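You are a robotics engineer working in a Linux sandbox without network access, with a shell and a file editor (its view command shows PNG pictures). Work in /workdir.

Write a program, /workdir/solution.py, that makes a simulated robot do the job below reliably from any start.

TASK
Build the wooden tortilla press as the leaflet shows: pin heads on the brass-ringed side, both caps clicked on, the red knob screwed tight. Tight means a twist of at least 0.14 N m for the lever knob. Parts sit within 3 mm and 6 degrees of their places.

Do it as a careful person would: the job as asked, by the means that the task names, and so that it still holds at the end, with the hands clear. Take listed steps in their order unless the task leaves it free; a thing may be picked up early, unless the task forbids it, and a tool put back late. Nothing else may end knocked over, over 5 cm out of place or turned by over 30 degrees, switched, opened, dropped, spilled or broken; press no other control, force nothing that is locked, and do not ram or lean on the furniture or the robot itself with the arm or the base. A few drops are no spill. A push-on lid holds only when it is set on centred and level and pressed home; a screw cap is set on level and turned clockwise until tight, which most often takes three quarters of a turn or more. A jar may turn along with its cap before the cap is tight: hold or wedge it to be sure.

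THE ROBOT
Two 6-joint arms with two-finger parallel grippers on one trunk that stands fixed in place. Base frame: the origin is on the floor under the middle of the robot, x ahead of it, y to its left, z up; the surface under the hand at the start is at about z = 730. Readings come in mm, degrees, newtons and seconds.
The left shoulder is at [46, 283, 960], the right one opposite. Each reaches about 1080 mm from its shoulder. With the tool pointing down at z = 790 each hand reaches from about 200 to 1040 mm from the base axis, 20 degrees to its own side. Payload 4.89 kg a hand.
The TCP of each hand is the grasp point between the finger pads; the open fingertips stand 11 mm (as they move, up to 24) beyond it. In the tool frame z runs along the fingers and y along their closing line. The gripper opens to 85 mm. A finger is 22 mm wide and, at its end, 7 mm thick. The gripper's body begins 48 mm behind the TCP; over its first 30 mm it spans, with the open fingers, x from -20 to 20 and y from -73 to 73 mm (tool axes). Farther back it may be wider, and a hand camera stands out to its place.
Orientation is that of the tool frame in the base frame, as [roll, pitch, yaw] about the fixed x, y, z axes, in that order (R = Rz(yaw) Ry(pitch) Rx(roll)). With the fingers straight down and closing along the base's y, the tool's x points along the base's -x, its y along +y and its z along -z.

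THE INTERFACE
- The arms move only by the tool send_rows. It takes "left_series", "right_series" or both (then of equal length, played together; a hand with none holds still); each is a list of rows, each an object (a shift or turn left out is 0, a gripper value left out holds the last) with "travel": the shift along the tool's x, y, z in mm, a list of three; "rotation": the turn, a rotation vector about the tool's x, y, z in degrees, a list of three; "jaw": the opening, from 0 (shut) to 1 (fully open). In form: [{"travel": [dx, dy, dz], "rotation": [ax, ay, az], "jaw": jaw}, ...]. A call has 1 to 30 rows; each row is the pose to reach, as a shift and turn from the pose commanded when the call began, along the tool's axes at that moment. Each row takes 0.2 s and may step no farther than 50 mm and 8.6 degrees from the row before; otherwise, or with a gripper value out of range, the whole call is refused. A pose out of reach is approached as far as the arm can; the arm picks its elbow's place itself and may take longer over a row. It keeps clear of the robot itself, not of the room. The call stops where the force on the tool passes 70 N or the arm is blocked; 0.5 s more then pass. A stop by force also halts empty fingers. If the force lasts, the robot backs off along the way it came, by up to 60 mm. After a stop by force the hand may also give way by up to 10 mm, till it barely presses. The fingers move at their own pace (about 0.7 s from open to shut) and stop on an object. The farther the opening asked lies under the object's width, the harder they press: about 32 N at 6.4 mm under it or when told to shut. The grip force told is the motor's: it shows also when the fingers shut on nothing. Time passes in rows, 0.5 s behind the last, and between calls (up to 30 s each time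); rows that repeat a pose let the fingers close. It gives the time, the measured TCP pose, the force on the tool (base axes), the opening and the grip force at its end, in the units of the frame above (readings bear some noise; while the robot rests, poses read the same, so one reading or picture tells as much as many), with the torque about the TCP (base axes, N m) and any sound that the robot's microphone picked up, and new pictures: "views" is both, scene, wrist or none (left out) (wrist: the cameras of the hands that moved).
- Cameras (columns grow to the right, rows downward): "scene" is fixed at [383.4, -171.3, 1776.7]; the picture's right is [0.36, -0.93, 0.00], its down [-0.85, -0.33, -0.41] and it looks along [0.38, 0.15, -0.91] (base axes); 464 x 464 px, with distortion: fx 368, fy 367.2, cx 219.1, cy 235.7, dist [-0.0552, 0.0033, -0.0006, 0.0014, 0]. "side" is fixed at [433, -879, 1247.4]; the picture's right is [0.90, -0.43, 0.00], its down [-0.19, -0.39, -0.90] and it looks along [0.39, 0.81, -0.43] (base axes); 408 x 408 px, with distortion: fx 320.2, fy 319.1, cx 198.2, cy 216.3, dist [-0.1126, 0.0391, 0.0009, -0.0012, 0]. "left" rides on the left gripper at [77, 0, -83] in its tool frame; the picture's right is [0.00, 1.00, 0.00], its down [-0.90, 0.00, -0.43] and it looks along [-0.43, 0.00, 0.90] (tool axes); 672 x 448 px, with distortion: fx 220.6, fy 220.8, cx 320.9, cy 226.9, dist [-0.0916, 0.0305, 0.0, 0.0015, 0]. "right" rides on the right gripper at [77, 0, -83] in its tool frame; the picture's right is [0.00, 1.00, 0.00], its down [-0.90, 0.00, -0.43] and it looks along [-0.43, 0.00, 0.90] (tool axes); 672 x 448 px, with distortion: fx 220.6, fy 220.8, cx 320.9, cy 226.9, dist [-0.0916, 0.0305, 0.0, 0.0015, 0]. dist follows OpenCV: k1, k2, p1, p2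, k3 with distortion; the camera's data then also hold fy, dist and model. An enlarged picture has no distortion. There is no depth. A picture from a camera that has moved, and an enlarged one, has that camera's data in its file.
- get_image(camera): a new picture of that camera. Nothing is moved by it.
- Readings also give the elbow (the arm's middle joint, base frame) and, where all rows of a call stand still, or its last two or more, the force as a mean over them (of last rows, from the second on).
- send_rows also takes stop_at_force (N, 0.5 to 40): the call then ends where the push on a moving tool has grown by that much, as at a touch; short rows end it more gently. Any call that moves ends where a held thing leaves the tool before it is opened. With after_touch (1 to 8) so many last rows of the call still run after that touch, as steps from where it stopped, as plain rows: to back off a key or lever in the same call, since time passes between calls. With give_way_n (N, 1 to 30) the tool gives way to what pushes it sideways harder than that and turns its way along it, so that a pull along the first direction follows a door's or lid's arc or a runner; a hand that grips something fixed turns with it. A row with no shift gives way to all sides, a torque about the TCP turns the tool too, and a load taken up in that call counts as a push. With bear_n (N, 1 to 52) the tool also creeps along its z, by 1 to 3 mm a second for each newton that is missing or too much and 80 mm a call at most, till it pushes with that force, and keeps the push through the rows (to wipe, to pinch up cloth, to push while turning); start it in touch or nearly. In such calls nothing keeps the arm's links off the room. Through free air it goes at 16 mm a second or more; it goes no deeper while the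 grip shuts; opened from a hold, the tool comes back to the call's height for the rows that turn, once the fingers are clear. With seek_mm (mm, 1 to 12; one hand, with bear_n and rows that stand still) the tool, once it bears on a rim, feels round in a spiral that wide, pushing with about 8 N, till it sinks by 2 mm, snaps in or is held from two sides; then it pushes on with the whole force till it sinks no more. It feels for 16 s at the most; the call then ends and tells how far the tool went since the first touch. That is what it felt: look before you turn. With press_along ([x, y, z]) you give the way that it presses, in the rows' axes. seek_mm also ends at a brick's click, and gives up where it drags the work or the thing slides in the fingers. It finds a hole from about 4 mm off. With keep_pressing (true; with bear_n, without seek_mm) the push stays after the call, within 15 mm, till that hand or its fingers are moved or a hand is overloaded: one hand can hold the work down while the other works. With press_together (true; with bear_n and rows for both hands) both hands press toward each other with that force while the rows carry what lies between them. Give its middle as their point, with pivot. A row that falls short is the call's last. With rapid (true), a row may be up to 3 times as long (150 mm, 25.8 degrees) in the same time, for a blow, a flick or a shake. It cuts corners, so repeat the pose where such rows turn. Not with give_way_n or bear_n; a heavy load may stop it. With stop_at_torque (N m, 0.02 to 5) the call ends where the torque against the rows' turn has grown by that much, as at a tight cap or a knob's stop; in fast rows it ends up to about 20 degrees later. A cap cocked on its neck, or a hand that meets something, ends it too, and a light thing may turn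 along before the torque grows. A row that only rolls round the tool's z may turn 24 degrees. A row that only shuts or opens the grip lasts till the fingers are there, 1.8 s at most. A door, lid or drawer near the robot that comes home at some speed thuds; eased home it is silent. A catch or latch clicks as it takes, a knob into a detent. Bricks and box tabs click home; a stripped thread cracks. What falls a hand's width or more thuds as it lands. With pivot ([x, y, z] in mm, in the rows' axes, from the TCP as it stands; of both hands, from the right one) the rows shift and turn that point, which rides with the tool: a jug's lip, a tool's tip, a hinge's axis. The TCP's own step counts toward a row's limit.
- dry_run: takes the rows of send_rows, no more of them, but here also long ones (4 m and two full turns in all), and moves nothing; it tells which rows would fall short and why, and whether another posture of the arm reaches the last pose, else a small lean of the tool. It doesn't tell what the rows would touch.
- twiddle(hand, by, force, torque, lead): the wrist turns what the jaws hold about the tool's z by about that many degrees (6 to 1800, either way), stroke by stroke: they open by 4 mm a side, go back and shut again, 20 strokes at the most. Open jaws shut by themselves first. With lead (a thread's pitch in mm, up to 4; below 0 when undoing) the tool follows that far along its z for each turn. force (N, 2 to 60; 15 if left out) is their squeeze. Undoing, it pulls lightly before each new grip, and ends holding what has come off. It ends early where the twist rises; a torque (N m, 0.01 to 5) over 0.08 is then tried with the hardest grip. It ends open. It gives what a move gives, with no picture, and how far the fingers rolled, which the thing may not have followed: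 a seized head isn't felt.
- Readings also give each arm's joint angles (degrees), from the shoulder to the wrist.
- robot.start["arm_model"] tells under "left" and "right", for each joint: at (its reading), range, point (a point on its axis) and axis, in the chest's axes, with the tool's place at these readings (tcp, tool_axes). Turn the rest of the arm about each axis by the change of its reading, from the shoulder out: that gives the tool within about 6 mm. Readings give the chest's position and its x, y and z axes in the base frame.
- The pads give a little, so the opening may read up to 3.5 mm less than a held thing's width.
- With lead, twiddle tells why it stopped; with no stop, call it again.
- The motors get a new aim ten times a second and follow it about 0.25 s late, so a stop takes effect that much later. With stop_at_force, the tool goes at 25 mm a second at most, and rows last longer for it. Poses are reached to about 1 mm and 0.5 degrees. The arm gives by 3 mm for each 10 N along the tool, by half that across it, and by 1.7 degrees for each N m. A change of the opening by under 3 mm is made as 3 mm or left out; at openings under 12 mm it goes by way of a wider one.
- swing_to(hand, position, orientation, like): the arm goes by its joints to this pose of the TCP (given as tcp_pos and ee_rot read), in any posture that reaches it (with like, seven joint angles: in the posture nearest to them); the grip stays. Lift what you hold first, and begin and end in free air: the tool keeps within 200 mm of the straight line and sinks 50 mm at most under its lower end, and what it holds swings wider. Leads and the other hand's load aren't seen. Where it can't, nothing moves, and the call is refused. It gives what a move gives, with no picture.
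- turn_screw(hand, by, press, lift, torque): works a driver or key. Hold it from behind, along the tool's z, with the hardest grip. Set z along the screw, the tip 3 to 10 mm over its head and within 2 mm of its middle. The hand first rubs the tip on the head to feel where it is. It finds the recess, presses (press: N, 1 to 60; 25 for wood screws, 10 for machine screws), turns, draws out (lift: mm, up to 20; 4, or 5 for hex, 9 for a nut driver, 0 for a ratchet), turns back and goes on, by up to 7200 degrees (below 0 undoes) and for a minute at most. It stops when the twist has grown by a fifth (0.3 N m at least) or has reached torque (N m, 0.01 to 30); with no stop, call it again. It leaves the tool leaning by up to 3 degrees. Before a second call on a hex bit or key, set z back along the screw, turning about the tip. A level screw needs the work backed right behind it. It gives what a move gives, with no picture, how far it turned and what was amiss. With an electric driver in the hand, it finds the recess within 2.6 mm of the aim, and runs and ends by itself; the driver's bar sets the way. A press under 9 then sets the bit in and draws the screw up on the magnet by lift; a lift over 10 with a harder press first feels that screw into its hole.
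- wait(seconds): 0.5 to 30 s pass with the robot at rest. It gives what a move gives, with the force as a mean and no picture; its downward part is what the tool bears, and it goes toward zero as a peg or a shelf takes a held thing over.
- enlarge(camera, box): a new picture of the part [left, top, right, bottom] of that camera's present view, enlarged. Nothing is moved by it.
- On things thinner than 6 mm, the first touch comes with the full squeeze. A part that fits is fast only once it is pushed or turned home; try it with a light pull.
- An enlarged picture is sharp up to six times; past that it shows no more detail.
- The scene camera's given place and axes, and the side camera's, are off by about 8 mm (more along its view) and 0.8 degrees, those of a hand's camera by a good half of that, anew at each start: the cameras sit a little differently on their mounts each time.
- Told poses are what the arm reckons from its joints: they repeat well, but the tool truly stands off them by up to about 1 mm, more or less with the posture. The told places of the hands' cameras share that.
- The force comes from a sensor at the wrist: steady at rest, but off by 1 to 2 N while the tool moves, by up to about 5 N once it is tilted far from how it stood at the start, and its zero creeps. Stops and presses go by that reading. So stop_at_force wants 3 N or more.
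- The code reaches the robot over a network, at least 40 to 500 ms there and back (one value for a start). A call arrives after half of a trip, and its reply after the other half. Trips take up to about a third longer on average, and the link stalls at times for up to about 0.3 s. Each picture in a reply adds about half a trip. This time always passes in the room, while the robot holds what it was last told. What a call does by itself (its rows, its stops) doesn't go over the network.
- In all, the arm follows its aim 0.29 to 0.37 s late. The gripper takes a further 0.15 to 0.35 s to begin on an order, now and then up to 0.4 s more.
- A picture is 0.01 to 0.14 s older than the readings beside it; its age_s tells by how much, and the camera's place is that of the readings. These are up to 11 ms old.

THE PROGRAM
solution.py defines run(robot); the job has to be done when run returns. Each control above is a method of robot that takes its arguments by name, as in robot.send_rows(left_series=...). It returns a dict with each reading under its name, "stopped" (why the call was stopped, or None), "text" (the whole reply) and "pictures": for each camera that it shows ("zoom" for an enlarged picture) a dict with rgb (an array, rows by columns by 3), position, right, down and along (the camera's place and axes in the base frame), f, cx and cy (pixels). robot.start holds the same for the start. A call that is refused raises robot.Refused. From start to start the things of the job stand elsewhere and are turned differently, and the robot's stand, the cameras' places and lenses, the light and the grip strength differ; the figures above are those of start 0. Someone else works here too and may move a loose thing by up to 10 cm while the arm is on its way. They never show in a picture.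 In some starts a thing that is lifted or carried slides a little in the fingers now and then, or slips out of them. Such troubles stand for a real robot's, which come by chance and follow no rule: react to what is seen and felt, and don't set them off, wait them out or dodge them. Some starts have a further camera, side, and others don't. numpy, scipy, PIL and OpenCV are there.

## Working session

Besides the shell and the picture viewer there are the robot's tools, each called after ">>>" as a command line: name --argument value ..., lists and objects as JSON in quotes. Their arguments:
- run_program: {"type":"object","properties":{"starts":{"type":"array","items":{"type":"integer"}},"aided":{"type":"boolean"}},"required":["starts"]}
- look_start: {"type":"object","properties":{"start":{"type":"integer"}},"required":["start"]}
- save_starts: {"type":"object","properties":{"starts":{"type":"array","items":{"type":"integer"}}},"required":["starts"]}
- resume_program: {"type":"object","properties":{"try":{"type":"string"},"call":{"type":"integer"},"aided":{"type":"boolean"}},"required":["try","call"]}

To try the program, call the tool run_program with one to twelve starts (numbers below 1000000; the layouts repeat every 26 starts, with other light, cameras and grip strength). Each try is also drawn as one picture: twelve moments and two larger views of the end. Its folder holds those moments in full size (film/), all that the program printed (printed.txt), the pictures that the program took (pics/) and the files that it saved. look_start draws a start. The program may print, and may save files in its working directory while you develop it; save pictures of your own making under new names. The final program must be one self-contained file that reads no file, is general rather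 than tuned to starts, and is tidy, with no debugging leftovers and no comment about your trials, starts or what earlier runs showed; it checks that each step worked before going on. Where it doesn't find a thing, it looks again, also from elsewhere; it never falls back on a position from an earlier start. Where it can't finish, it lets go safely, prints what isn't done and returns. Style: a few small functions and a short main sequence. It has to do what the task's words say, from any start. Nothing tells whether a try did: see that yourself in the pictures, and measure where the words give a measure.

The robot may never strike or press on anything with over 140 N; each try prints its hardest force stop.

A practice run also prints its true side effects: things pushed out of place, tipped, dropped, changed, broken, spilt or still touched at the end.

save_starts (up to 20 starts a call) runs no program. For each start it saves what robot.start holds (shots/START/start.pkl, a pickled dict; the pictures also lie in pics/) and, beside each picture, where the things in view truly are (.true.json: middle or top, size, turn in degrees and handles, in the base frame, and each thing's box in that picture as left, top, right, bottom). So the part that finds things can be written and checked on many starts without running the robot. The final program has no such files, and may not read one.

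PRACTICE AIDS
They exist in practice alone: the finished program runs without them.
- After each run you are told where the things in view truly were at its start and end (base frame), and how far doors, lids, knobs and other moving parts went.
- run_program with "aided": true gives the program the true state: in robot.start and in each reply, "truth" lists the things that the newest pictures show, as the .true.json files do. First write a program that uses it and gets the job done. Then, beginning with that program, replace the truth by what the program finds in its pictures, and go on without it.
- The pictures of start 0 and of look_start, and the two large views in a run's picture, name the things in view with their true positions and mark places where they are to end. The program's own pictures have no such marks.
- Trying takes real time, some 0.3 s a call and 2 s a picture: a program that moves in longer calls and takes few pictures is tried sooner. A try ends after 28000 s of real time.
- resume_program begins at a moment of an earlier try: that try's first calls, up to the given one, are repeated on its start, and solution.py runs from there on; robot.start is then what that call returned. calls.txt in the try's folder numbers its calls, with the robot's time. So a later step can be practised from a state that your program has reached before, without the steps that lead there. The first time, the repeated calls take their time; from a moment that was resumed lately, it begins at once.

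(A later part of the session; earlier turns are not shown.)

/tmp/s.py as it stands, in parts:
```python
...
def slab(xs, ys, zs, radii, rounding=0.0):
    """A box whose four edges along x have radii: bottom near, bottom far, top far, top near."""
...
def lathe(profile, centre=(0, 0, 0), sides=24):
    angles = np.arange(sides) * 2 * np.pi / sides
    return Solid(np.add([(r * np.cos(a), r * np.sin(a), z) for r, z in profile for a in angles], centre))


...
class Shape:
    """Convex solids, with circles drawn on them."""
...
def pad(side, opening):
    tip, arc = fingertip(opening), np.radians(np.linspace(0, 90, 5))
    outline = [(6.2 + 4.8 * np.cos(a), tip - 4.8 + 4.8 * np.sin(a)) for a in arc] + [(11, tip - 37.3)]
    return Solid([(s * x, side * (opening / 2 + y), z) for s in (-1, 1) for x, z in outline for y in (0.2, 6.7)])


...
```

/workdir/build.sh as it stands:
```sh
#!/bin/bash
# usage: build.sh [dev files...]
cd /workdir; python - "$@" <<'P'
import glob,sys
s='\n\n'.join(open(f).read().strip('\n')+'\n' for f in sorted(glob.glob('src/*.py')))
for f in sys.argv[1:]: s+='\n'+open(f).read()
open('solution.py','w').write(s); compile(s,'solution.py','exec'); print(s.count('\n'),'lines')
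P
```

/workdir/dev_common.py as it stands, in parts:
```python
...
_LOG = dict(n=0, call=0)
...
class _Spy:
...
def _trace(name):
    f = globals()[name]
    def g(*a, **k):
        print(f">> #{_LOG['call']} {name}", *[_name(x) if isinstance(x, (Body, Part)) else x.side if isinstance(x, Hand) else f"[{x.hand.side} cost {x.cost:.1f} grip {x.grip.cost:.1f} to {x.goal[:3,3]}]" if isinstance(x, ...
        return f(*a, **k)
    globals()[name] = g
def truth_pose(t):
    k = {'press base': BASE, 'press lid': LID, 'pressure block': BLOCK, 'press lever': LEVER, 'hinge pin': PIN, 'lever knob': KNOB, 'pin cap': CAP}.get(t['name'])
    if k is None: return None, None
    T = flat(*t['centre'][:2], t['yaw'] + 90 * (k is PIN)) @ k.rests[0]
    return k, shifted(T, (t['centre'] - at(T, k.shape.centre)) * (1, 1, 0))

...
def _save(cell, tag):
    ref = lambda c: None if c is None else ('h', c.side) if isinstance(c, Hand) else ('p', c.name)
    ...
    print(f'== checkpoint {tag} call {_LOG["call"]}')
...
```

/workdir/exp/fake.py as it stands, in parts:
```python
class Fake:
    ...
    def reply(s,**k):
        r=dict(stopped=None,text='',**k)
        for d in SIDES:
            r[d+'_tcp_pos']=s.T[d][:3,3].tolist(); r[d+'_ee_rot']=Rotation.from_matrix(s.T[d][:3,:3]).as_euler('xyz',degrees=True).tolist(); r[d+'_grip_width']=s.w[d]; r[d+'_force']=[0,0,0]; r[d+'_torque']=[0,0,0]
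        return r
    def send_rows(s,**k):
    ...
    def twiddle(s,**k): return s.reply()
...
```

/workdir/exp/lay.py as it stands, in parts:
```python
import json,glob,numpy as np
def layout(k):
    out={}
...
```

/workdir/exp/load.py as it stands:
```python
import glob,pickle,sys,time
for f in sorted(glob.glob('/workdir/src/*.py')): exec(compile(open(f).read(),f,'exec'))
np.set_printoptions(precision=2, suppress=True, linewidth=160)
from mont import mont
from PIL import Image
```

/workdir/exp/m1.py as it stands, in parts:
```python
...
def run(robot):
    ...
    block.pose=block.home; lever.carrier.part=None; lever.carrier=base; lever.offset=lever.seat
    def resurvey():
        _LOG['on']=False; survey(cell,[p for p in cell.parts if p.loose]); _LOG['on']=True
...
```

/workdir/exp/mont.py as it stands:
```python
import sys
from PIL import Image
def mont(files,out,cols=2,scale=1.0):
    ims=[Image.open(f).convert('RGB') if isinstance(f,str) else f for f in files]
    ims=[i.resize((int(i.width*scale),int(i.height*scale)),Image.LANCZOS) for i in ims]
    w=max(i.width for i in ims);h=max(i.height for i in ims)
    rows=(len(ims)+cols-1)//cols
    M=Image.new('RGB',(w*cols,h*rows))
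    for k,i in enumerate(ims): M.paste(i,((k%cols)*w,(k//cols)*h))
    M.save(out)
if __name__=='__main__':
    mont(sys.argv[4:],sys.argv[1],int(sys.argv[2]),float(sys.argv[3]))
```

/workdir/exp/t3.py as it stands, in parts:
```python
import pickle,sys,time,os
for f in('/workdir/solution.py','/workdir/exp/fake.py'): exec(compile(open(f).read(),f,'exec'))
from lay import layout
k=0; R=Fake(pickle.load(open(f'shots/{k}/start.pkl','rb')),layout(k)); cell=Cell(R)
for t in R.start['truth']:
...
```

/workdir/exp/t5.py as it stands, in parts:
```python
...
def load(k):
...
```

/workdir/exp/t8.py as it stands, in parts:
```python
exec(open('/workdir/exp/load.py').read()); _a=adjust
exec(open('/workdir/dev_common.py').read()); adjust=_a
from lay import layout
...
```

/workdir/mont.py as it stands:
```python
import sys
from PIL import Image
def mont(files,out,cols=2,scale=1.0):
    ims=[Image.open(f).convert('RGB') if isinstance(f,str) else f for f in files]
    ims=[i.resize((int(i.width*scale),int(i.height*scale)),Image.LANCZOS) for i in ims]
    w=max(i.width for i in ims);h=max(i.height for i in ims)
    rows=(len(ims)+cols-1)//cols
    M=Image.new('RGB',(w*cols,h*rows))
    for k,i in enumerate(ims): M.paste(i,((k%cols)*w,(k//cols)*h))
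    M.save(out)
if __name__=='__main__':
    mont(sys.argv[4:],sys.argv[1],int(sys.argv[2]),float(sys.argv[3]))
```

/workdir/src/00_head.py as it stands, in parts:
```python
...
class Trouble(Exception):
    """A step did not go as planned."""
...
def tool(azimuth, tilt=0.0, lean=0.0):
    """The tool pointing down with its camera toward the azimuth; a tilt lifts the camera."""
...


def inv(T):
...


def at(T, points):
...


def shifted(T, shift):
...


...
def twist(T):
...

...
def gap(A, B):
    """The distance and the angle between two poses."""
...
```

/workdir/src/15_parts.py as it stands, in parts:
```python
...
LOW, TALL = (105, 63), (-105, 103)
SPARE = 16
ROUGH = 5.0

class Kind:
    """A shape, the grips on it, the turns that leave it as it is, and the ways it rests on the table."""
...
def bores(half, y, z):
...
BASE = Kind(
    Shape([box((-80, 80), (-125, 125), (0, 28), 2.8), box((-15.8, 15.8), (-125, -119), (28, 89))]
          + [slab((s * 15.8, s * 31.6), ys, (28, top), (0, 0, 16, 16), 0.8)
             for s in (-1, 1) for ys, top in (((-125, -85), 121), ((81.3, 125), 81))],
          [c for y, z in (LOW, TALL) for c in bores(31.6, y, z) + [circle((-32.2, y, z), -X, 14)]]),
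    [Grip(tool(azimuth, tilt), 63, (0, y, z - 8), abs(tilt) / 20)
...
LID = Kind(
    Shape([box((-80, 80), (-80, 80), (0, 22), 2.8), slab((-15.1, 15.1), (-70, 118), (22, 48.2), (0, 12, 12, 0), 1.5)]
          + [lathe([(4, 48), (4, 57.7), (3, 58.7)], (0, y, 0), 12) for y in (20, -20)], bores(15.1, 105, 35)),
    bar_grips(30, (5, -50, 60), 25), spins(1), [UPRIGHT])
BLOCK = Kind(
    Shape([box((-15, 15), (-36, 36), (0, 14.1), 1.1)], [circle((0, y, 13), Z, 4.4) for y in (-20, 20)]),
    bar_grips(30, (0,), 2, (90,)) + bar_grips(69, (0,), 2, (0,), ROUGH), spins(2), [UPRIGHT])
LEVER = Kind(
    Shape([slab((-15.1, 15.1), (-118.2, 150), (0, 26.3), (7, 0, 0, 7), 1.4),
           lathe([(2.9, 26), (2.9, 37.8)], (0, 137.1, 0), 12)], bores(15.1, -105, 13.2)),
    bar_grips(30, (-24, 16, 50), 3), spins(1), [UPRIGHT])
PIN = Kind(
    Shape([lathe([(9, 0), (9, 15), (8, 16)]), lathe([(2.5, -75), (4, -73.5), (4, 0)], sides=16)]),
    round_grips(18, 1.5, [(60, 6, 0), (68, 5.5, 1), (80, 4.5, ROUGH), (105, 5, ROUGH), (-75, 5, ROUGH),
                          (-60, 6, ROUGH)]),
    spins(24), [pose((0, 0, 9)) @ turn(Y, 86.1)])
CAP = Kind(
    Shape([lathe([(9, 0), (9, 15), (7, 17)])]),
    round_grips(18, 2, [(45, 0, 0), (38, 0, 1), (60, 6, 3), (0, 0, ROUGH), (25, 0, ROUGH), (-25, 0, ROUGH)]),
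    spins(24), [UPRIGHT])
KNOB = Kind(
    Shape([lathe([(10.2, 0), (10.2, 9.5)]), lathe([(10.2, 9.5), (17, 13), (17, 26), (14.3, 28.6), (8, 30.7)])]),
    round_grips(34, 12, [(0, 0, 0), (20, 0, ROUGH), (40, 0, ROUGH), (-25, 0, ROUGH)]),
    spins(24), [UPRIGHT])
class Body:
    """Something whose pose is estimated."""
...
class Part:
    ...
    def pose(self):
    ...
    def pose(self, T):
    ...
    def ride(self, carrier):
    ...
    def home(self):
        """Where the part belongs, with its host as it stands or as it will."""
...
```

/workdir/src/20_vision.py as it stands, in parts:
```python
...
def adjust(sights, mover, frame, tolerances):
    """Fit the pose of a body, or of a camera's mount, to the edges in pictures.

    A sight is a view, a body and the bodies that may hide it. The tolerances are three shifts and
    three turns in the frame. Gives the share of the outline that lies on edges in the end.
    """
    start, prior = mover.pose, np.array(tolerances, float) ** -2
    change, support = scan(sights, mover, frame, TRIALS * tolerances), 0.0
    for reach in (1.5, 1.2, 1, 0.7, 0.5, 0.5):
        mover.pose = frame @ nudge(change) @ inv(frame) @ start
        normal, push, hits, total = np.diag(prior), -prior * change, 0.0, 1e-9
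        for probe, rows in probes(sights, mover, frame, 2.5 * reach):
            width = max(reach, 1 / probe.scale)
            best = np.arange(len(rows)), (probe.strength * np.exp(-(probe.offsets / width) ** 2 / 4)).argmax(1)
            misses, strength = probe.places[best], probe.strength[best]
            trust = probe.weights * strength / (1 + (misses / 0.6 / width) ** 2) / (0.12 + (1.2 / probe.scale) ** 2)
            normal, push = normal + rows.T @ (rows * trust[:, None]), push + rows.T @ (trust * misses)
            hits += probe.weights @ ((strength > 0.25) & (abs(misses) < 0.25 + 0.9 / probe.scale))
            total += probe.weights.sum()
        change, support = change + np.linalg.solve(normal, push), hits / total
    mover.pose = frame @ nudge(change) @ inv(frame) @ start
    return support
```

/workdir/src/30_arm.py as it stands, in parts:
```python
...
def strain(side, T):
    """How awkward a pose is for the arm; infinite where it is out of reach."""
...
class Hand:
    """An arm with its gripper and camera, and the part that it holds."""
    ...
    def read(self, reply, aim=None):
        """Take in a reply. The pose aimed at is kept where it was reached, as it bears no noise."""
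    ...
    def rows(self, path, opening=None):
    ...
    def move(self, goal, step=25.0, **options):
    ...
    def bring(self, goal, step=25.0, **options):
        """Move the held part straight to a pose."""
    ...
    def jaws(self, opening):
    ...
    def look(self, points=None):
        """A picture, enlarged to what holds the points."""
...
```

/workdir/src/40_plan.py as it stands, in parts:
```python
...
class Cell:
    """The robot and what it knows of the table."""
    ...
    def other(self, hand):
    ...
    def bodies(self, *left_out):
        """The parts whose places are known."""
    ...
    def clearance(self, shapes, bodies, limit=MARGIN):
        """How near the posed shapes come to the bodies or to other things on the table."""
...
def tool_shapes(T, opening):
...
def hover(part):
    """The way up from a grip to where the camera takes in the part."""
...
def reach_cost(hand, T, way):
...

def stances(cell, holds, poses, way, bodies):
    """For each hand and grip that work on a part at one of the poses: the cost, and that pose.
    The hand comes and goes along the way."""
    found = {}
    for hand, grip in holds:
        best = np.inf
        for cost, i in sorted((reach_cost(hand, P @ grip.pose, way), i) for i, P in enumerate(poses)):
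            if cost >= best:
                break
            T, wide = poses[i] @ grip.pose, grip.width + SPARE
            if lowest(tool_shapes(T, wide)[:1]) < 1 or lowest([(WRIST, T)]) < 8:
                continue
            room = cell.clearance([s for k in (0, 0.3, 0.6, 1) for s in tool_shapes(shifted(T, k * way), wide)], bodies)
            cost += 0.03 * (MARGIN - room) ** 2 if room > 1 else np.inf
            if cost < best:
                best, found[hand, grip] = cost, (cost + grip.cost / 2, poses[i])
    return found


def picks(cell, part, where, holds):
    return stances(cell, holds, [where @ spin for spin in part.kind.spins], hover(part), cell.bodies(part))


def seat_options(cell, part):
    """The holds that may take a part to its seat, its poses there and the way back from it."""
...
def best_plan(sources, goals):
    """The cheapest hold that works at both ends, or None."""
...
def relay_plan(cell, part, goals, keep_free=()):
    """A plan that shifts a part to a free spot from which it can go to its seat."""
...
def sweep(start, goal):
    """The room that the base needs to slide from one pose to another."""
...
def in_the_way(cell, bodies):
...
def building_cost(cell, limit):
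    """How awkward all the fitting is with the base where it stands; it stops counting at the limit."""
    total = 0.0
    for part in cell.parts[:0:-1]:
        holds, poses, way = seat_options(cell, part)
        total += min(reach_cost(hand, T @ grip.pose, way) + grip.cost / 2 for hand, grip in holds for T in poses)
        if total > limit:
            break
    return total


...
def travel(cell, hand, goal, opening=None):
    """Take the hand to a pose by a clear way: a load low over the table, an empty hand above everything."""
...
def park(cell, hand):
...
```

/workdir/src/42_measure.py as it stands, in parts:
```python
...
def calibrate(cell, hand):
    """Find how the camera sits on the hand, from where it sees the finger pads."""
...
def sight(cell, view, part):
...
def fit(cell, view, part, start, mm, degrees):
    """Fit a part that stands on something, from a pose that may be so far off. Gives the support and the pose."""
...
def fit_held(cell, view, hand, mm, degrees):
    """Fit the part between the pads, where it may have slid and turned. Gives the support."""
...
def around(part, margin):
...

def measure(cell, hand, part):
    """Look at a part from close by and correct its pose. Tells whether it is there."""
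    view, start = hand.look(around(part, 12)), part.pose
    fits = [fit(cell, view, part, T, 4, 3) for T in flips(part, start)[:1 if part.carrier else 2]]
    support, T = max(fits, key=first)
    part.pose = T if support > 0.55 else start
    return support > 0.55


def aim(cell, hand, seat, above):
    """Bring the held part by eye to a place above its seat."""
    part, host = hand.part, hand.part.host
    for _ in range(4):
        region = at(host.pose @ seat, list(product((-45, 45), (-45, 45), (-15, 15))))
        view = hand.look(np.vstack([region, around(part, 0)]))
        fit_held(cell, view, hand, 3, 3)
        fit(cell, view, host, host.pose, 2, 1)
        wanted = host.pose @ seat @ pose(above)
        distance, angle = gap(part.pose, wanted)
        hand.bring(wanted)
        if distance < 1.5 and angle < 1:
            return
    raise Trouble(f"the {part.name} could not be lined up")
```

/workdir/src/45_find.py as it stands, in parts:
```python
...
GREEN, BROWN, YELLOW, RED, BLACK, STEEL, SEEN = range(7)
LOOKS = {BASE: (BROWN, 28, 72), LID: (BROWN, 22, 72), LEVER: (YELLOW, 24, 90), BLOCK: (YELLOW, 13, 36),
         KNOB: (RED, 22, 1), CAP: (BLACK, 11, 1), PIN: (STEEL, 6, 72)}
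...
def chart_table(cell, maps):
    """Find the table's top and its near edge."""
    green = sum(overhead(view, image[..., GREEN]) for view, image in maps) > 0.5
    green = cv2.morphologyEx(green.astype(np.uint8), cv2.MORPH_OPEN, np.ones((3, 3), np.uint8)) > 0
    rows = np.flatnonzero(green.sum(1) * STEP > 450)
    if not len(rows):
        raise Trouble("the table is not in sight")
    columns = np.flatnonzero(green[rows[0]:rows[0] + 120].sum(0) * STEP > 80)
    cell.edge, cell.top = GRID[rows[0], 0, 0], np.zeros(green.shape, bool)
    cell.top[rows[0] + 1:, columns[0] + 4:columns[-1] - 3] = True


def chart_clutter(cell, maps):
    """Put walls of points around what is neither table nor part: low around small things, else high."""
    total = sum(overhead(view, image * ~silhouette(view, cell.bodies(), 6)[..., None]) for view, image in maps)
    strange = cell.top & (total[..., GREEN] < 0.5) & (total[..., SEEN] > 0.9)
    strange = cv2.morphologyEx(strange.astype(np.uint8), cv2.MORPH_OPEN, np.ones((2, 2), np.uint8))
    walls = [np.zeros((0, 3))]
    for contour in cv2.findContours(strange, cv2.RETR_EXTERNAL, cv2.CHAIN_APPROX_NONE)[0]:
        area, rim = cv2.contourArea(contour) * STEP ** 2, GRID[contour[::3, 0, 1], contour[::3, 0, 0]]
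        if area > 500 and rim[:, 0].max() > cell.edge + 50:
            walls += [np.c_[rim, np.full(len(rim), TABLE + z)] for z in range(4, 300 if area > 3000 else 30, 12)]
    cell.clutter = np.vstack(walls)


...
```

```bash
cd /workdir && cat > src/70_job.py <<'E'
# ---------------------------------------------------------------- handling

SEARCH = [(0, 0)] + [(r * np.cos(a), r * np.sin(a)) for r in (1.3, 2.6) for a in np.radians((0, 180, 90, 270))]


def take(cell, plan, part):
    """Grip a part where it lies, after a second look."""
    hand, grip = plan.hand, plan.grip
    park(cell, cell.other(hand))
    part.pose = plan.source
    travel(cell, hand, shifted(part.pose @ grip.pose, hover(part)), grip.width + SPARE)
    if not measure(cell, hand, part) or max(gap(plan.source, part.pose)) > 20:
        raise Trouble(f"the {part.name} is not where it was")
    goal = part.pose @ grip.pose
    hand.move(shifted(goal, hover(part)))
    if hand.move(goal, 5, stop_at_force=8):
        raise Trouble(f"something is in the way at the {part.name}")
    hand.jaws(0)
    if abs(hand.opening - grip.width) > 4:
        raise Trouble(f"the fingers missed the {part.name}")
    hand.part, part.carrier, part.offset = part, hand, inv(grip.pose)


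def release(hand, way, carrier=None):
    """Leave the held part to its new carrier, and draw back along the way."""
    hand.part.ride(carrier)
    hand.part = None
    hand.jaws(hand.opening + SPARE)
    hand.move(shifted(hand.pose, way))


def set_down(cell, hand, spot):
    part = hand.part
    travel(cell, hand, shifted(spot, 20 * Z) @ inv(part.offset))
    hand.bring(shifted(spot, -0.5 * Z), 2.5, stop_at_force=6)
    part.pose = spot
    release(hand, hover(part))


def shift(cell, part, plan):
    take(cell, plan, part)
    set_down(cell, plan.hand, plan.goal)


def fetch(cell, part):
    """Bring a part before its seat. Gives the hand and the seat, turned as that hand holds it."""
    goals = stances(cell, *seat_options(cell, part), cell.bodies(part))
    for _ in range(3):
        plan = best_plan(picks(cell, part, part.pose, goals), goals)
        if plan:
            take(cell, plan, part)
            travel(cell, plan.hand, plan.goal @ pose((0, 0, part.run)) @ plan.grip.pose)
            return plan.hand, inv(part.host.pose) @ plan.goal
        shift(cell, part, relay_plan(cell, part, goals))
    raise Trouble(f"the {part.name} could not be fetched")


def push_in(hand, goal, force, beyond):
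    """Push the held part to a pose; where it is blocked, try again a little to each side."""
    for x, y in SEARCH:
        short = (inv(goal) @ hand.part.pose)[2, 3]
        hand.bring(goal @ pose((x, y, short)))
        hand.bring(goal @ pose((x, y, -beyond)), 2, stop_at_force=force)
        short = (inv(goal) @ hand.part.pose)[2, 3]
        if short < 2:
            return
        hand.bring(goal @ pose((x, y, short + 3)))
    raise Trouble(f"the {hand.part.name} does not go in")


def slide_base(cell):
    """Slide the base to where the hands can do all the fitting, after clearing its way."""
    base, start, site = cell.base, cell.base.pose, building_site(cell)
    room = sweep(start, site)
    for part in in_the_way(cell, room):
        base.pose = site
        goals = stances(cell, *seat_options(cell, part), [])
        base.pose = start
        shift(cell, part, relay_plan(cell, part, goals, room))
    holds = list(product(cell.hands, BASE.grips))
    plan = room and best_plan(picks(cell, base, start, holds), picks(cell, base, site, holds))
    if plan:
        take(cell, plan, base)
        plan.hand.bring(site, 8, stop_at_force=20)
        release(plan.hand, hover(base))


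def take_stock(cell):
    """Find the base and the loose parts, and get the base ready."""
    chart_clutter(cell, survey(cell, [part for part in cell.parts if part.carrier is None]))
    slide_base(cell)
    inspect(cell, cell.base)


# ---------------------------------------------------------------- the leaflet's steps

def lay_on(cell, part):
    hand, seat = fetch(cell, part)
    aim(cell, hand, seat)
    push_in(hand, part.host.pose @ seat, 14, 7)
    part.pose = part.host.pose @ seat
    release(hand, hover(part), part.host)
    if not measure(cell, hand, part) or gap(part.host.pose @ seat, part.pose)[0] > 3:
        part.ride(None)
        raise Trouble(f"the {part.name} does not sit right")


def push_pin(cell, pin):
    hand, seat = fetch(cell, pin)
    aim(cell, hand, seat)
    goal = cell.base.pose @ seat
    push_in(hand, goal, 5, 1.5)
    pin.pose = goal
    release(hand, 40 * goal[:3, 2], cell.base)


def back_pin(cell, hand, pin):
    """Set the shut fingertips against the head of a pin."""
    grip = min((pin.home @ spin @ PIN.grips[0].pose for spin in PIN.spins), key=lambda T: strain(hand.side, T))
    outward, corners = pin.home[:3, 2], (pad(1, 0).corners * (1, 0, 1)) @ grip[:3, :3].T
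    touch = pose(at(pin.home, (0, 0, 16)) - corners[(corners @ outward).argmin()], grip[:3, :3])
    travel(cell, hand, shifted(touch, 15 * outward), 0)
    hand.move(shifted(touch, -2 * outward), 1, stop_at_force=3)


def click_cap(cell, cap):
    hand, seat = fetch(cell, cap)
    aim(cell, hand, seat)
    goal, helper = cell.base.pose @ seat, cell.other(hand)
    back_pin(cell, helper, cell.parts[cell.parts.index(cap) - 1])
    push_in(hand, goal @ pose((0, 0, 2)), 6, 1)
    steps = np.linspace(0.8, 20, 25)[:, None] * goal[:3, 2]
    reply = cell.robot.send_rows(**hand.rows([shifted(hand.pose, -step) for step in steps]),
                                 **helper.rows([shifted(helper.pose, step) for step in steps]), stop_at_force=30)
    hand.read(reply), helper.read(reply)
    helper.move(shifted(helper.pose, -20 * goal[:3, 2]))
    if "snap" not in reply["text"]:
        raise Trouble(f"the {cap.name} did not click on")
    cap.pose = goal
    release(hand, 40 * goal[:3, 2], cell.base)
    measure(cell, hand, cell.base)


def screw_knob(cell, knob):
    hand, seat = fetch(cell, knob)
    aim(cell, hand, seat)
    goal = knob.host.pose @ seat
    hand.bring(goal, 1, stop_at_force=5)
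    for _ in range(4):
        hand.read(cell.robot.twiddle(hand=hand.side, by=720, force=15, torque=0.2, lead=1.0))
    release(hand, hover(knob), knob.host)


STEPS = {LID: lay_on, BLOCK: lay_on, LEVER: lay_on, PIN: push_pin, CAP: click_cap, KNOB: screw_knob}


def let_go(cell):
    """Free both hands and take them clear of the work."""
    for hand in cell.hands:
        if hand.part:
            hand.part.ride(None)
            hand.part = None
        hand.jaws(hand.opening + SPARE)
        hand.move(shifted(hand.pose, 60 * Z))
        park(cell, hand)


def run(robot):
    cell = Cell(robot)
    for hand in cell.hands:
        calibrate(cell, hand)
    for _ in range(4):
        try:
            take_stock(cell)
            for part in cell.parts:
                if part.loose:
                    STEPS[part.kind](cell, part)
            break
        except Trouble as trouble:
            print(trouble)
            let_go(cell)
    let_go(cell)
E
python - <<'E'
s=open('/workdir/src/42_measure.py').read()
i=s.index('def aim(')
s=s[:i]+'''def inspect(cell, part):
    """Measure a part from above, with the hand that gets there more easily."""
    above = pose(at(part.pose, part.shape.centre) + (-60, 0, 160)) @ tool(180, 10)
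    hand = min(cell.hands, key=lambda hand: strain(hand.side, above))
    park(cell, cell.other(hand))
    travel(cell, hand, above, 85)
    if not measure(cell, hand, part):
        raise Trouble(f"the {part.name} is not where it was")


def aim(cell, hand, seat):
    """Bring the held part by eye before its seat."""
    part, host = hand.part, hand.part.host
    for _ in range(4):
        size = 30 if part.kind in (PIN, CAP) else 80
        region = at(host.pose @ seat, list(product((-size, size), (-size, size), (0,))))
        view = hand.look(np.vstack([region, around(part, 0)]))
        fit_held(cell, view, hand, 0.5, 0.3)
        if fit(cell, view, host, host.pose, 1.2, 0.5)[0] < 0.55:
            raise Trouble(f"the {host.name} is not where it was")
        wanted = host.pose @ seat @ pose((0, 0, part.run))
        distance, angle = gap(part.pose, wanted)
        hand.bring(wanted)
        if distance < 1.5 and angle < 1:
            return
    raise Trouble(f"the {part.name} could not be lined up")
'''
open('/workdir/src/42_measure.py','w').write(s)
s=open('/workdir/src/40_plan.py').read()
s=s.replace("    for part in cell.parts[:0:-1]:\n","    for part in [part for part in cell.parts[::-1] if part.loose]:\n")
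open('/workdir/src/40_plan.py','w').write(s)
E
cat > exp/m3.py <<'E'
for _n in ('take','shift','aim','release','slide_base','take_stock','let_go','back_pin','inspect'): _trace(_n)
_survey=survey
def survey(*a):
    _LOG['on']=False
    try: return _survey(*a)
    finally: _LOG['on']=True
def _step(f):
    def g(cell,part):
        _save(cell,'before '+part.name); f(cell,part)
    return g
for _k in STEPS: STEPS[_k]=_step(STEPS[_k])
_look=Hand.look
def _lk(self,points=None):
    v=_look(self,points); p=self.part
    if p is not None and 'truth' in _LOG['last']:
        c=at(p.pose,p.shape.centre); T=[t for t in _LOG['last']['truth'] if truth_pose(t)[0] is p.kind]
        if T:
            t=min(T,key=lambda t:np.linalg.norm(c-t['centre'])); print('   held',p.name,'true-believed',(t['centre']-c).round(1))
    return v
Hand.look=_lk
_run=run
def run(robot): _run(_Spy(robot))
E
cat > exp/t2.py <<'E'
import pickle,sys,time,os,io,contextlib
exec(open('/workdir/exp/load.py').read()); exec(open('/workdir/dev_common.py').read()); exec(open('/workdir/exp/fake.py').read())
from lay import layout
def adjust(*a): return 1.
def flips(part,T): return [T]
def chart_clutter(*a): pass
_take=take
def take(cell,plan,part):
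    R.expect=lambda d:plan.grip.width if plan.hand.side==d else 0; log.append(f"{part.name}:{plan.hand.side[0]}{plan.cost:.0f}"); _take(cell,plan,part); R.expect=lambda d:0
def survey(cell,wanted):
    if cell.edge: raise SystemError('resurvey')
    cell.edge=EDGE[k]
    for t in layout(k):
        kd,T=truth_pose(t)
        p=next((p for p in cell.parts if p.kind is kd and p.pose is None),None)
        if p and not any(q.kind is kd and q.pose is not None and gap(q.pose,T)[0]<15 for q in cell.parts): p.pose=T
_bs=building_site
def building_site(cell):
    T=_bs(cell); log.append(f"site {cell.base.pose[:2,3].round()}->{T[:2,3].round()} {gap(T,cell.base.pose)[1]:.0f}deg"); return T
EDGE={k:610 for k in range(26)}
for k in map(int,sys.argv[1:]):
    R=Fake(pickle.load(open(f'shots/{k}/start.pkl','rb'))); log=[]; t0=time.time()
    try: run(R)
    except Exception as e: log.append(repr(e))
    print(k,*log,f'sim {R.t:.0f}s cpu {time.time()-t0:.0f}s',flush=True)
E
sed -i "s/r=dict(stopped=None,text='',\*\*k)/r=dict(stopped=None,text='snap',**k)/" exp/fake.py
(python exp/t2.py 0 1 2 3 4 5 > v/t2a.txt 2>&1 & python exp/t2.py 6 7 8 9 10 11 12 > v/t2b.txt 2>&1; wait); cat v/t2a.txt v/t2b.txt
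```

```text
0 site [831. -42.]->[711. -42.] 12deg base:l0 lid:l1 lid pin:l3 lid cap:r3 block:r0 lever:r0 lever pin:l3 lever cap:r2 knob:r2 sim 340s cpu 9s
no grip on the lid pin is in reach
1 site [ 904. -103.]->[ 744. -103.] 12deg base:r0 lid:l2 SystemError('resurvey') sim 85s cpu 12s
2 site [833. -83.]->[793. -83.] 12deg base:l0 lid:l2 lid pin:r7 lid cap:r6 lid cap:l3 block:r0 lever:r2 lever pin:l3 lever pin:r3 lever cap:r6 lever cap:l4 knob:r0 sim 477s cpu 9s
3 site [ 766. -176.]->[ 726. -176.] 0deg base:r0 lid:l2 lid pin:l3 lid cap:r3 block:r3 lever:r2 lever pin:l3 lever cap:r2 knob:r1 sim 344s cpu 3s
4 site [826. -52.]->[786. -52.] 12deg base:l0 lid:r20 lid:r2 lid pin:l3 lid pin:r3 lid cap:l4 block:r0 lever:r17 lever:r1 lever pin:l3 lever pin:r3 lever cap:r5 lever cap:l3 knob:r0 sim 498s cpu 10s
5 site [ 863. -110.]->[ 723. -140.] 12deg block:l2 base:r0 lid:l1 lid pin:l3 lid cap:r5 block:r0 lever:r0 lever pin:l3 lever cap:r2 knob:r2 sim 382s cpu 13s
6 site [ 841. -168.]->[ 761. -198.] 12deg base:r0 lid:l8 lid:l2 lid pin:r3 lid cap:l8 block:r0 lever:r1 lever pin:l3 lever pin:r3 lever cap:l2 knob:r6 knob:r0 sim 459s cpu 7s
7 site [ 835. -135.]->[ 715. -135.] 0deg base:r0 lid:l1 lid pin:l4 lid cap:r3 block:r0 lever:r0 lever pin:l3 lever cap:r2 knob:r1 sim 339s cpu 7s
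8 site [814. -79.]->[714. -49.] 24deg base:r0 lid:l1 lid pin:l4 lid cap:r6 block:r0 lever:r0 lever pin:l3 lever cap:r2 knob:r2 sim 371s cpu 7s
no grip on the lid pin is in reach
9 site [ 850. -132.]->[ 710. -102.] 24deg lid cap:r2 base:r0 lid:l3 lid:l2 SystemError('resurvey') sim 164s cpu 13s
10 site [ 796. -166.]->[ 716. -196.] 12deg base:r0 lid:l4 lid pin:l3 lid cap:r3 block:r0 lever:r0 lever pin:l3 lever cap:r2 knob:r0 sim 359s cpu 4s
11 site [863. -56.]->[723. -86.] 24deg lid cap:r0 knob:l3 base:r0 lid:l1 lid pin:l5 lid cap:r3 block:r0 lever:r0 lever pin:l3 lever cap:r2 knob:r1 sim 433s cpu 17s
12 site [ 862. -127.]->[782. -97.] 12deg base:r0 lid:l4 lid pin:r3 lid cap:r7 lid cap:l3 block:r0 lever:r0 lever pin:l3 lever pin:r3 lever cap:r4 lever cap:l3 knob:r0 sim 487s cpu 12s
```

```bash
cd /workdir && cat > exp/t10.py <<'E'
src=open('/workdir/exp/t2.py').read().split("for k in map")[0]; exec(src)
_rp=relay_plan
def relay_plan(cell,part,goals,*a):
    try: return _rp(cell,part,goals,*a)
    except Trouble:
        print('goals',len(goals),'sources',len(picks(cell,part,part.pose,product(cell.hands,part.kind.grips))), part.pose[:3,3])
        for b in cell.bodies(part):
            print(b.name,b.pose[:2,3],'goals w/o',len(stances(cell,*seat_options(cell,part),cell.bodies(part,b))))
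        raise
for k in (1,9):
    R=Fake(pickle.load(open(f'shots/{k}/start.pkl','rb'))); log=[]
    try: run(R)
    except SystemError: pass
E
python exp/t10.py
```

```text
goals 0 sources 9 [700.88 152.79 739.  ]
base [ 744. -103.] goals w/o 0
lid [ 744. -103.] goals w/o 2
lid cap [ 780. -326.] goals w/o 0
block [ 822. -273.] goals w/o 0
lever [ 971.45 -344.11] goals w/o 0
lever pin [794.89 226.29] goals w/o 0
lever cap [ 872. -360.] goals w/o 0
knob [ 705. -390.] goals w/o 0
no grip on the lid pin is in reach
goals 0 sources 9 [676.9  175.15 739.  ]
base [ 710. -102.] goals w/o 0
lid [ 710. -102.] goals w/o 2
lid cap [ 845. -280.] goals w/o 0
block [ 679. -299.] goals w/o 0
lever [ 808.74 -433.96] goals w/o 0
lever pin [740.89 122.29] goals w/o 0
lever cap [ 795. -526.] goals w/o 0
knob [ 764. -279.] goals w/o 0
no grip on the lid pin is in reach
```

```bash
cd /workdir && cat > exp/t10.py <<'E'
src=open('/workdir/exp/t2.py').read().split("for k in map")[0]; exec(src)
_rp=relay_plan
def relay_plan(cell,part,goals,*a):
    try: return _rp(cell,part,goals,*a)
    except Trouble:
        holds,poses,way=seat_options(cell,part); print(twist(inv(cell.parts[1].home)@cell.parts[1].pose))
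        for h,g in holds:
            for i,P in enumerate(poses):
                c=reach_cost(h,P@g.pose,way)
                if c<99: print(i,round(c,1),[round(cell.clearance(tool_shapes(shifted(P@g.pose,k*way),34),[cell.parts[1]]),1) for k in (0,.3,.6,1)], (P@g.pose)[:3,2])
        raise
for k in (1,):
    R=Fake(pickle.load(open(f'shots/{k}/start.pkl','rb'))); log=[]
    try: run(R)
    except SystemError: pass
E
python exp/t10.py
```

```text
[ 0.  0.  0.  0. -0. -0.]
9 5.6 [np.float64(-4.2), np.float64(-3.6), np.float64(11.3), 12.0] [ 0.44 -0.66 -0.61]
10 2.8 [np.float64(-2.3), np.float64(-2.3), np.float64(11.3), 12.0] [ 0.27 -0.6  -0.75]
11 0.8 [np.float64(0.7), np.float64(0.7), np.float64(11.4), 12.0] [ 0.07 -0.54 -0.84]
9 5.6 [np.float64(-3.6), np.float64(-3.6), np.float64(11.2), 12.0] [ 0.52 -0.55 -0.66]
10 2.8 [np.float64(-2.3), np.float64(-2.3), np.float64(11.0), 12.0] [ 0.33 -0.49 -0.8 ]
11 0.8 [np.float64(0.7), np.float64(0.7), np.float64(11.1), 12.0] [ 0.12 -0.43 -0.9 ]
no grip on the lid pin is in reach
```

```bash
cd /workdir && python - <<'E'
s=open('src/40_plan.py').read()
s=s.replace("def stances(cell, holds, poses, way, bodies):","def stances(cell, holds, poses, way, bodies, spare=LET_GO):")
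s=s.replace("grip.width + SPARE\n            if lowest","grip.width + spare\n            if lowest")
s=s.replace("hover(part), cell.bodies(part))\n","hover(part), cell.bodies(part), SPARE)\n")
open('src/40_plan.py','w').write(s)
s=open('src/15_parts.py').read()
s=s.replace("SPARE = 16\n","SPARE, LET_GO = 16, 7\n")
open('src/15_parts.py','w').write(s)
s=open('src/70_job.py').read()
s=s.replace("""    hand.part = None
    hand.jaws(hand.opening + SPARE)
    hand.move(shifted(hand.pose, way))""","""    hand.part = None
    hand.jaws(hand.opening + LET_GO)
    hand.move(shifted(hand.pose, way))""")
open('src/70_job.py','w').write(s)
E
(python exp/t2.py 0 1 2 3 4 5 > v/t2a.txt 2>&1 & python exp/t2.py 6 7 8 9 10 11 12 > v/t2b.txt 2>&1; wait); cat v/t2a.txt v/t2b.txt; python exp/t8.py 'runs/008_start*/survey.pkl' | tr '\n' ';'
```

```text
0 site [831. -42.]->[711. -42.] 12deg base:l0 lid:l1 lid pin:l3 lid cap:r3 block:r2 lever:r2 lever pin:l3 lever cap:r3 knob:r2 sim 340s cpu 9s
1 site [ 904. -103.]->[ 744. -103.] 12deg base:r0 lid:l2 lid pin:l4 lid cap:r3 block:r2 lever:r12 lever:r2 lever pin:l3 lever cap:r3 knob:r3 sim 380s cpu 14s
2 site [833. -83.]->[793. -83.] 12deg base:l0 lid:l2 lid pin:r8 lid cap:r6 lid cap:l4 block:r2 lever:r3 lever pin:l3 lever pin:r3 lever cap:r7 lever cap:l4 knob:r0 sim 477s cpu 9s
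3 site [ 766. -176.]->[ 726. -176.] 0deg base:r0 lid:l2 lid pin:l3 lid cap:r3 block:r4 lever:r4 lever pin:l3 lever cap:r3 knob:r1 sim 344s cpu 3s
4 site [826. -52.]->[786. -52.] 12deg base:l0 lid:r20 lid:r2 lid pin:l3 lid pin:r3 lid cap:l4 block:r2 lever:r19 lever:r3 lever pin:l3 lever pin:r3 lever cap:r5 lever cap:l3 knob:r0 sim 498s cpu 10s
5 site [ 863. -110.]->[ 723. -140.] 12deg block:l2 base:r0 lid:l1 lid pin:l3 lid cap:r5 block:r2 lever:r2 lever pin:l3 lever cap:r3 knob:r2 sim 382s cpu 12s
6 site [ 841. -168.]->[ 761. -198.] 12deg base:r0 lid:l8 lid:l2 lid pin:r3 lid cap:l9 block:r2 lever:r3 lever pin:l3 lever pin:r3 lever cap:l3 knob:r6 knob:r0 sim 459s cpu 7s
7 site [ 835. -135.]->[ 715. -135.] 0deg base:r0 lid:l1 lid pin:l4 lid cap:r3 block:r2 lever:r2 lever pin:l3 lever cap:r3 knob:r1 sim 339s cpu 7s
8 site [814. -79.]->[714. -49.] 24deg base:r0 lid:l1 lid pin:l4 lid cap:r7 block:r2 lever:r2 lever pin:l3 lever cap:r3 knob:r2 sim 371s cpu 7s
9 site [ 850. -132.]->[ 710. -102.] 24deg lid cap:r2 base:r0 lid:l3 lid:l2 lid pin:l4 lid cap:r3 block:r2 lever:r3 lever pin:l3 lever cap:r3 knob:r0 sim 446s cpu 14s
10 site [ 796. -166.]->[ 716. -196.] 12deg base:r0 lid:l4 lid pin:l3 lid cap:r3 block:r2 lever:r2 lever pin:l3 lever cap:r3 knob:r0 sim 359s cpu 4s
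11 site [863. -56.]->[723. -86.] 24deg lid cap:r0 knob:l3 base:r0 lid:l1 lid pin:l4 lid cap:r3 block:r2 lever:r2 lever pin:l3 lever cap:r3 knob:r1 sim 426s cpu 16s
12 site [ 862. -127.]->[782. -97.] 12deg base:r0 lid:l4 lid pin:r3 lid cap:r7 lid cap:l3 block:r2 lever:r2 lever pin:l3 lever pin:r3 lever cap:r4 lever cap:l3 knob:r0 sim 497s cpu 12s
start 10 edge 610.0;start 11 edge 610.0;start 26 edge 610.0;start 27 edge 657.5;Traceback (most recent call last):
  File "/workdir/exp/t8.py", line 21, in <module>
    if bad or only and p.name in only: print('  ',p.name,e and np.round(e,0),'BAD' if bad else '',f'{p.score:.2f}',*[f"{s:.2f}{'' if err(P)<15 else 'x'}" for s,P in C],np.round(F,2))
                                                                                                     ^^^^^^^
AttributeError: 'Part' object has no attribute 'score'
```

```bash
cd /workdir && sed -i "s/f'{p.score:.2f}',//" exp/t8.py && python - <<'E'
s=open('src/45_find.py').read()
s=s.replace("""    strange = cv2.morphologyEx(strange.astype(np.uint8), cv2.MORPH_OPEN, np.ones((2, 2), np.uint8))
""","""    strange = cv2.morphologyEx(strange.astype(np.uint8), cv2.MORPH_OPEN, np.ones((2, 2), np.uint8))
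    strange = cv2.morphologyEx(strange, cv2.MORPH_CLOSE, np.ones((13, 13), np.uint8))
""")
s=s.replace("columns[0] + 4:columns[-1] - 3]","columns[0] + 8:columns[-1] - 7]")
s=s.replace("LEVER: (YELLOW, 24, 90)","LEVER: (YELLOW, 15, 90)").replace("BLOCK: (YELLOW, 13, 36)","BLOCK: (YELLOW, 9, 36)")
open('src/45_find.py','w').write(s)
E
python exp/t8.py 'runs/008_start*/survey.pkl' lever; python mont.py v/maps.png 4 0.62 v/map{26,27,28,29,30,31,32,7,8,35,10,11}.png
```

```text
start 10 edge 610.0
   lever [1. 0.]  1.16 0.66x 0.66x [0.92 0.94 0.98 0.99]
start 11 edge 610.0
   lever [1. 1.]  1.31 0.72x 0.70x [0.93 0.91 0.97 0.98]
start 26 edge 610.0
   lever [1. 0.]  1.11 0.64x 0.61x [0.94 0.96 0.94 0.82]
start 27 edge 657.5
   lever [1. 0.]  0.86 0.74x 0.49x [0.93 0.91 0.96 0.97]
start 28 edge 660.0
   lever [2. 0.]  1.13 0.74x 0.68x [0.92 0.93 0.98 0.99]
start 29 edge 610.0
   lever [2. 0.]  1.09 0.84x 0.77x [0.93 0.97 0.89 0.92]
start 30 edge 660.0
   lever [2. 0.]  0.84 0.74x 0.45x [0.97 0.87 0.96 0.99]
start 31 edge 612.5
   lever [2. 0.]  1.21 0.63x 0.61x [0.85 0.95 0.94 0.99]
start 32 edge 657.5
   lever [2. 1.]  1.03 0.64x 0.56x [0.92 0.87 0.92 0.86]
start 35 edge 612.5
   lever [  2. 180.] BAD 1.24 0.78x 0.68x [0.79 0.89 0.85 0.77]
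start 7 edge 610.0
   lever [2. 0.]  1.16 0.60x 0.59x [0.88 0.96 0.96 1.  ]
start 8 edge 610.0
   lever [3. 0.]  1.24 0.71x 0.62x [0.96 0.99 0.88 0.93]
```

View /workdir/v/maps.png

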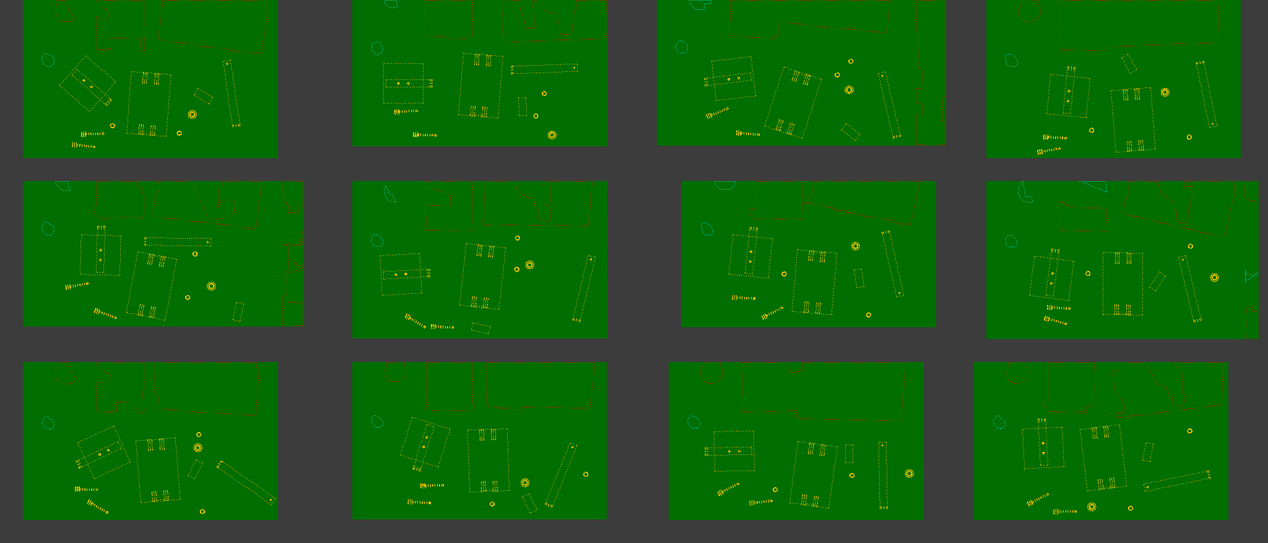

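```bash
cd /workdir && python - <<'E'
s=open('src/15_parts.py').read()
s=s.replace('''LEVER = Kind(
    Shape([slab((-15.1, 15.1), (-118.2, 150), (0, 26.3), (7, 0, 0, 7), 1.4),
           lathe([(2.9, 26), (2.9, 37.8)], (0, 137.1, 0), 12)], bores(15.1, -105, 13.2)),''','''STUD = Shape([lathe([(2.9, 26), (2.9, 37.8)], (0, 137.1, 0), 12)])
LEVER = Kind(
    Shape([slab((-15.1, 15.1), (-118.2, 150), (0, 26.3), (7, 0, 0, 7), 1.4), *STUD.solids], bores(15.1, -105, 13.2)),''')
open('src/15_parts.py','w').write(s)
s=open('src/20_vision.py').read()
s=s.replace("-prior * change, 0.0, 1e-9","-prior * change, 0.5, 1.0")
s=s.replace("Gives the share of the outline that lies on edges in the end.","Gives the share of the outline that lies on edges in the end,\n    or a half where none of it is in sight.")
open('src/20_vision.py','w').write(s)
s=open('src/42_measure.py').read()
i,j=s.index('def measure('),s.index('def inspect(')
s=s[:i]+'''def stud_support(hand, lever_pose):
    """How well a close look bears out a stud on the lever at this pose."""
    stud, centre = Body(STUD, lever_pose), at(lever_pose, STUD.centre)
    view = hand.look(centre[None])
    return adjust([(view, stud, [view.gripper])], stud, pose(centre), (0.7, 0.7, 0.5, 0.05, 0.05, 0.05))


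def measure(cell, hand, part):
    """Look at a part from close by and correct its pose."""
    view, start = hand.look(around(part, 12)), part.pose
    support, T = max((fit(cell, view, part, T, 4, 3) for T in flips(part, start)[:1 if part.carrier else 2]), key=first)
    part.pose = T if support > 0.6 else start
    if support <= 0.6:
        raise Trouble(f"the {part.name} is not where it was")
    if part.kind is LEVER and part.loose:
        part.pose = max(flips(part, T), key=lambda option: stud_support(hand, option))


'''+s[j:]
s=s.replace('''    if not measure(cell, hand, part):
        raise Trouble(f"the {part.name} is not where it was")
''','''    measure(cell, hand, part)
''')
open('src/42_measure.py','w').write(s)
s=open('src/70_job.py').read()
s=s.replace('''"""Grip a part where it lies, after a second look."""''','''"""Grip a part after a second look. Tells whether it did: the part may lie otherwise than planned."""''')
s=s.replace('''    if not measure(cell, hand, part) or max(gap(plan.source, part.pose)) > 20:
        raise Trouble(f"the {part.name} is not where it was")
''','''    measure(cell, hand, part)
    if max(gap(plan.source, part.pose)) > 15:
        return False
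''')
s=s.replace("part, hand, inv(grip.pose)\n","part, hand, inv(grip.pose)\n    return True\n")
s=s.replace('''    take(cell, plan, part)
    set_down(cell, plan.hand, plan.goal)''','''    if take(cell, plan, part):
        set_down(cell, plan.hand, plan.goal)''')
s=s.replace('''    for _ in range(3):
        plan = best_plan(picks(cell, part, part.pose, goals), goals)
        if plan:
            take(cell, plan, part)
            travel(cell, plan.hand, plan.goal @ pose((0, 0, part.run)) @ plan.grip.pose)
            return plan.hand, inv(part.host.pose) @ plan.goal
        shift(cell, part, relay_plan(cell, part, goals))
''','''    for _ in range(4):
        plan = best_plan(picks(cell, part, part.pose, goals), goals)
        if plan is None:
            shift(cell, part, relay_plan(cell, part, goals))
        elif take(cell, plan, part):
            travel(cell, plan.hand, plan.goal @ pose((0, 0, part.run)) @ plan.grip.pose)
            return plan.hand, inv(part.host.pose) @ plan.goal
''')
s=s.replace('''    if plan:
        take(cell, plan, base)
''','''    if plan and take(cell, plan, base):
''')
s=s.replace('''    if not measure(cell, hand, part) or gap(part.host.pose @ seat, part.pose)[0] > 3:
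''','''    measure(cell, hand, part)
    if gap(part.host.pose @ seat, part.pose)[0] > 3:
''')
s=s.replace('''    hand.bring(goal, 1, stop_at_force=5)
    for _ in range(4):
        hand.read(cell.robot.twiddle(hand=hand.side, by=720, force=15, torque=0.2, lead=1.0))
''','''    _save(cell, 'knob aimed')
    hand.bring(goal, 1, stop_at_force=5)
    for _ in range(4):
        print('short', (inv(goal) @ knob.pose)[:3, 3])
        hand.read(cell.robot.twiddle(hand=hand.side, by=720, force=15, torque=0.2, lead=1.0))
        hand.look(around(knob, 20))
''')
open('src/70_job.py','w').write(s)
s=open('exp/t2.py').read()
s=s.replace("_take(cell,plan,part); R.expect=lambda d:0","r=_take(cell,plan,part); R.expect=lambda d:0; return r")
open('exp/t2.py','w').write(s)
E
./build.sh dev_common.py exp/m3.py
```

```text
1304 lines
```

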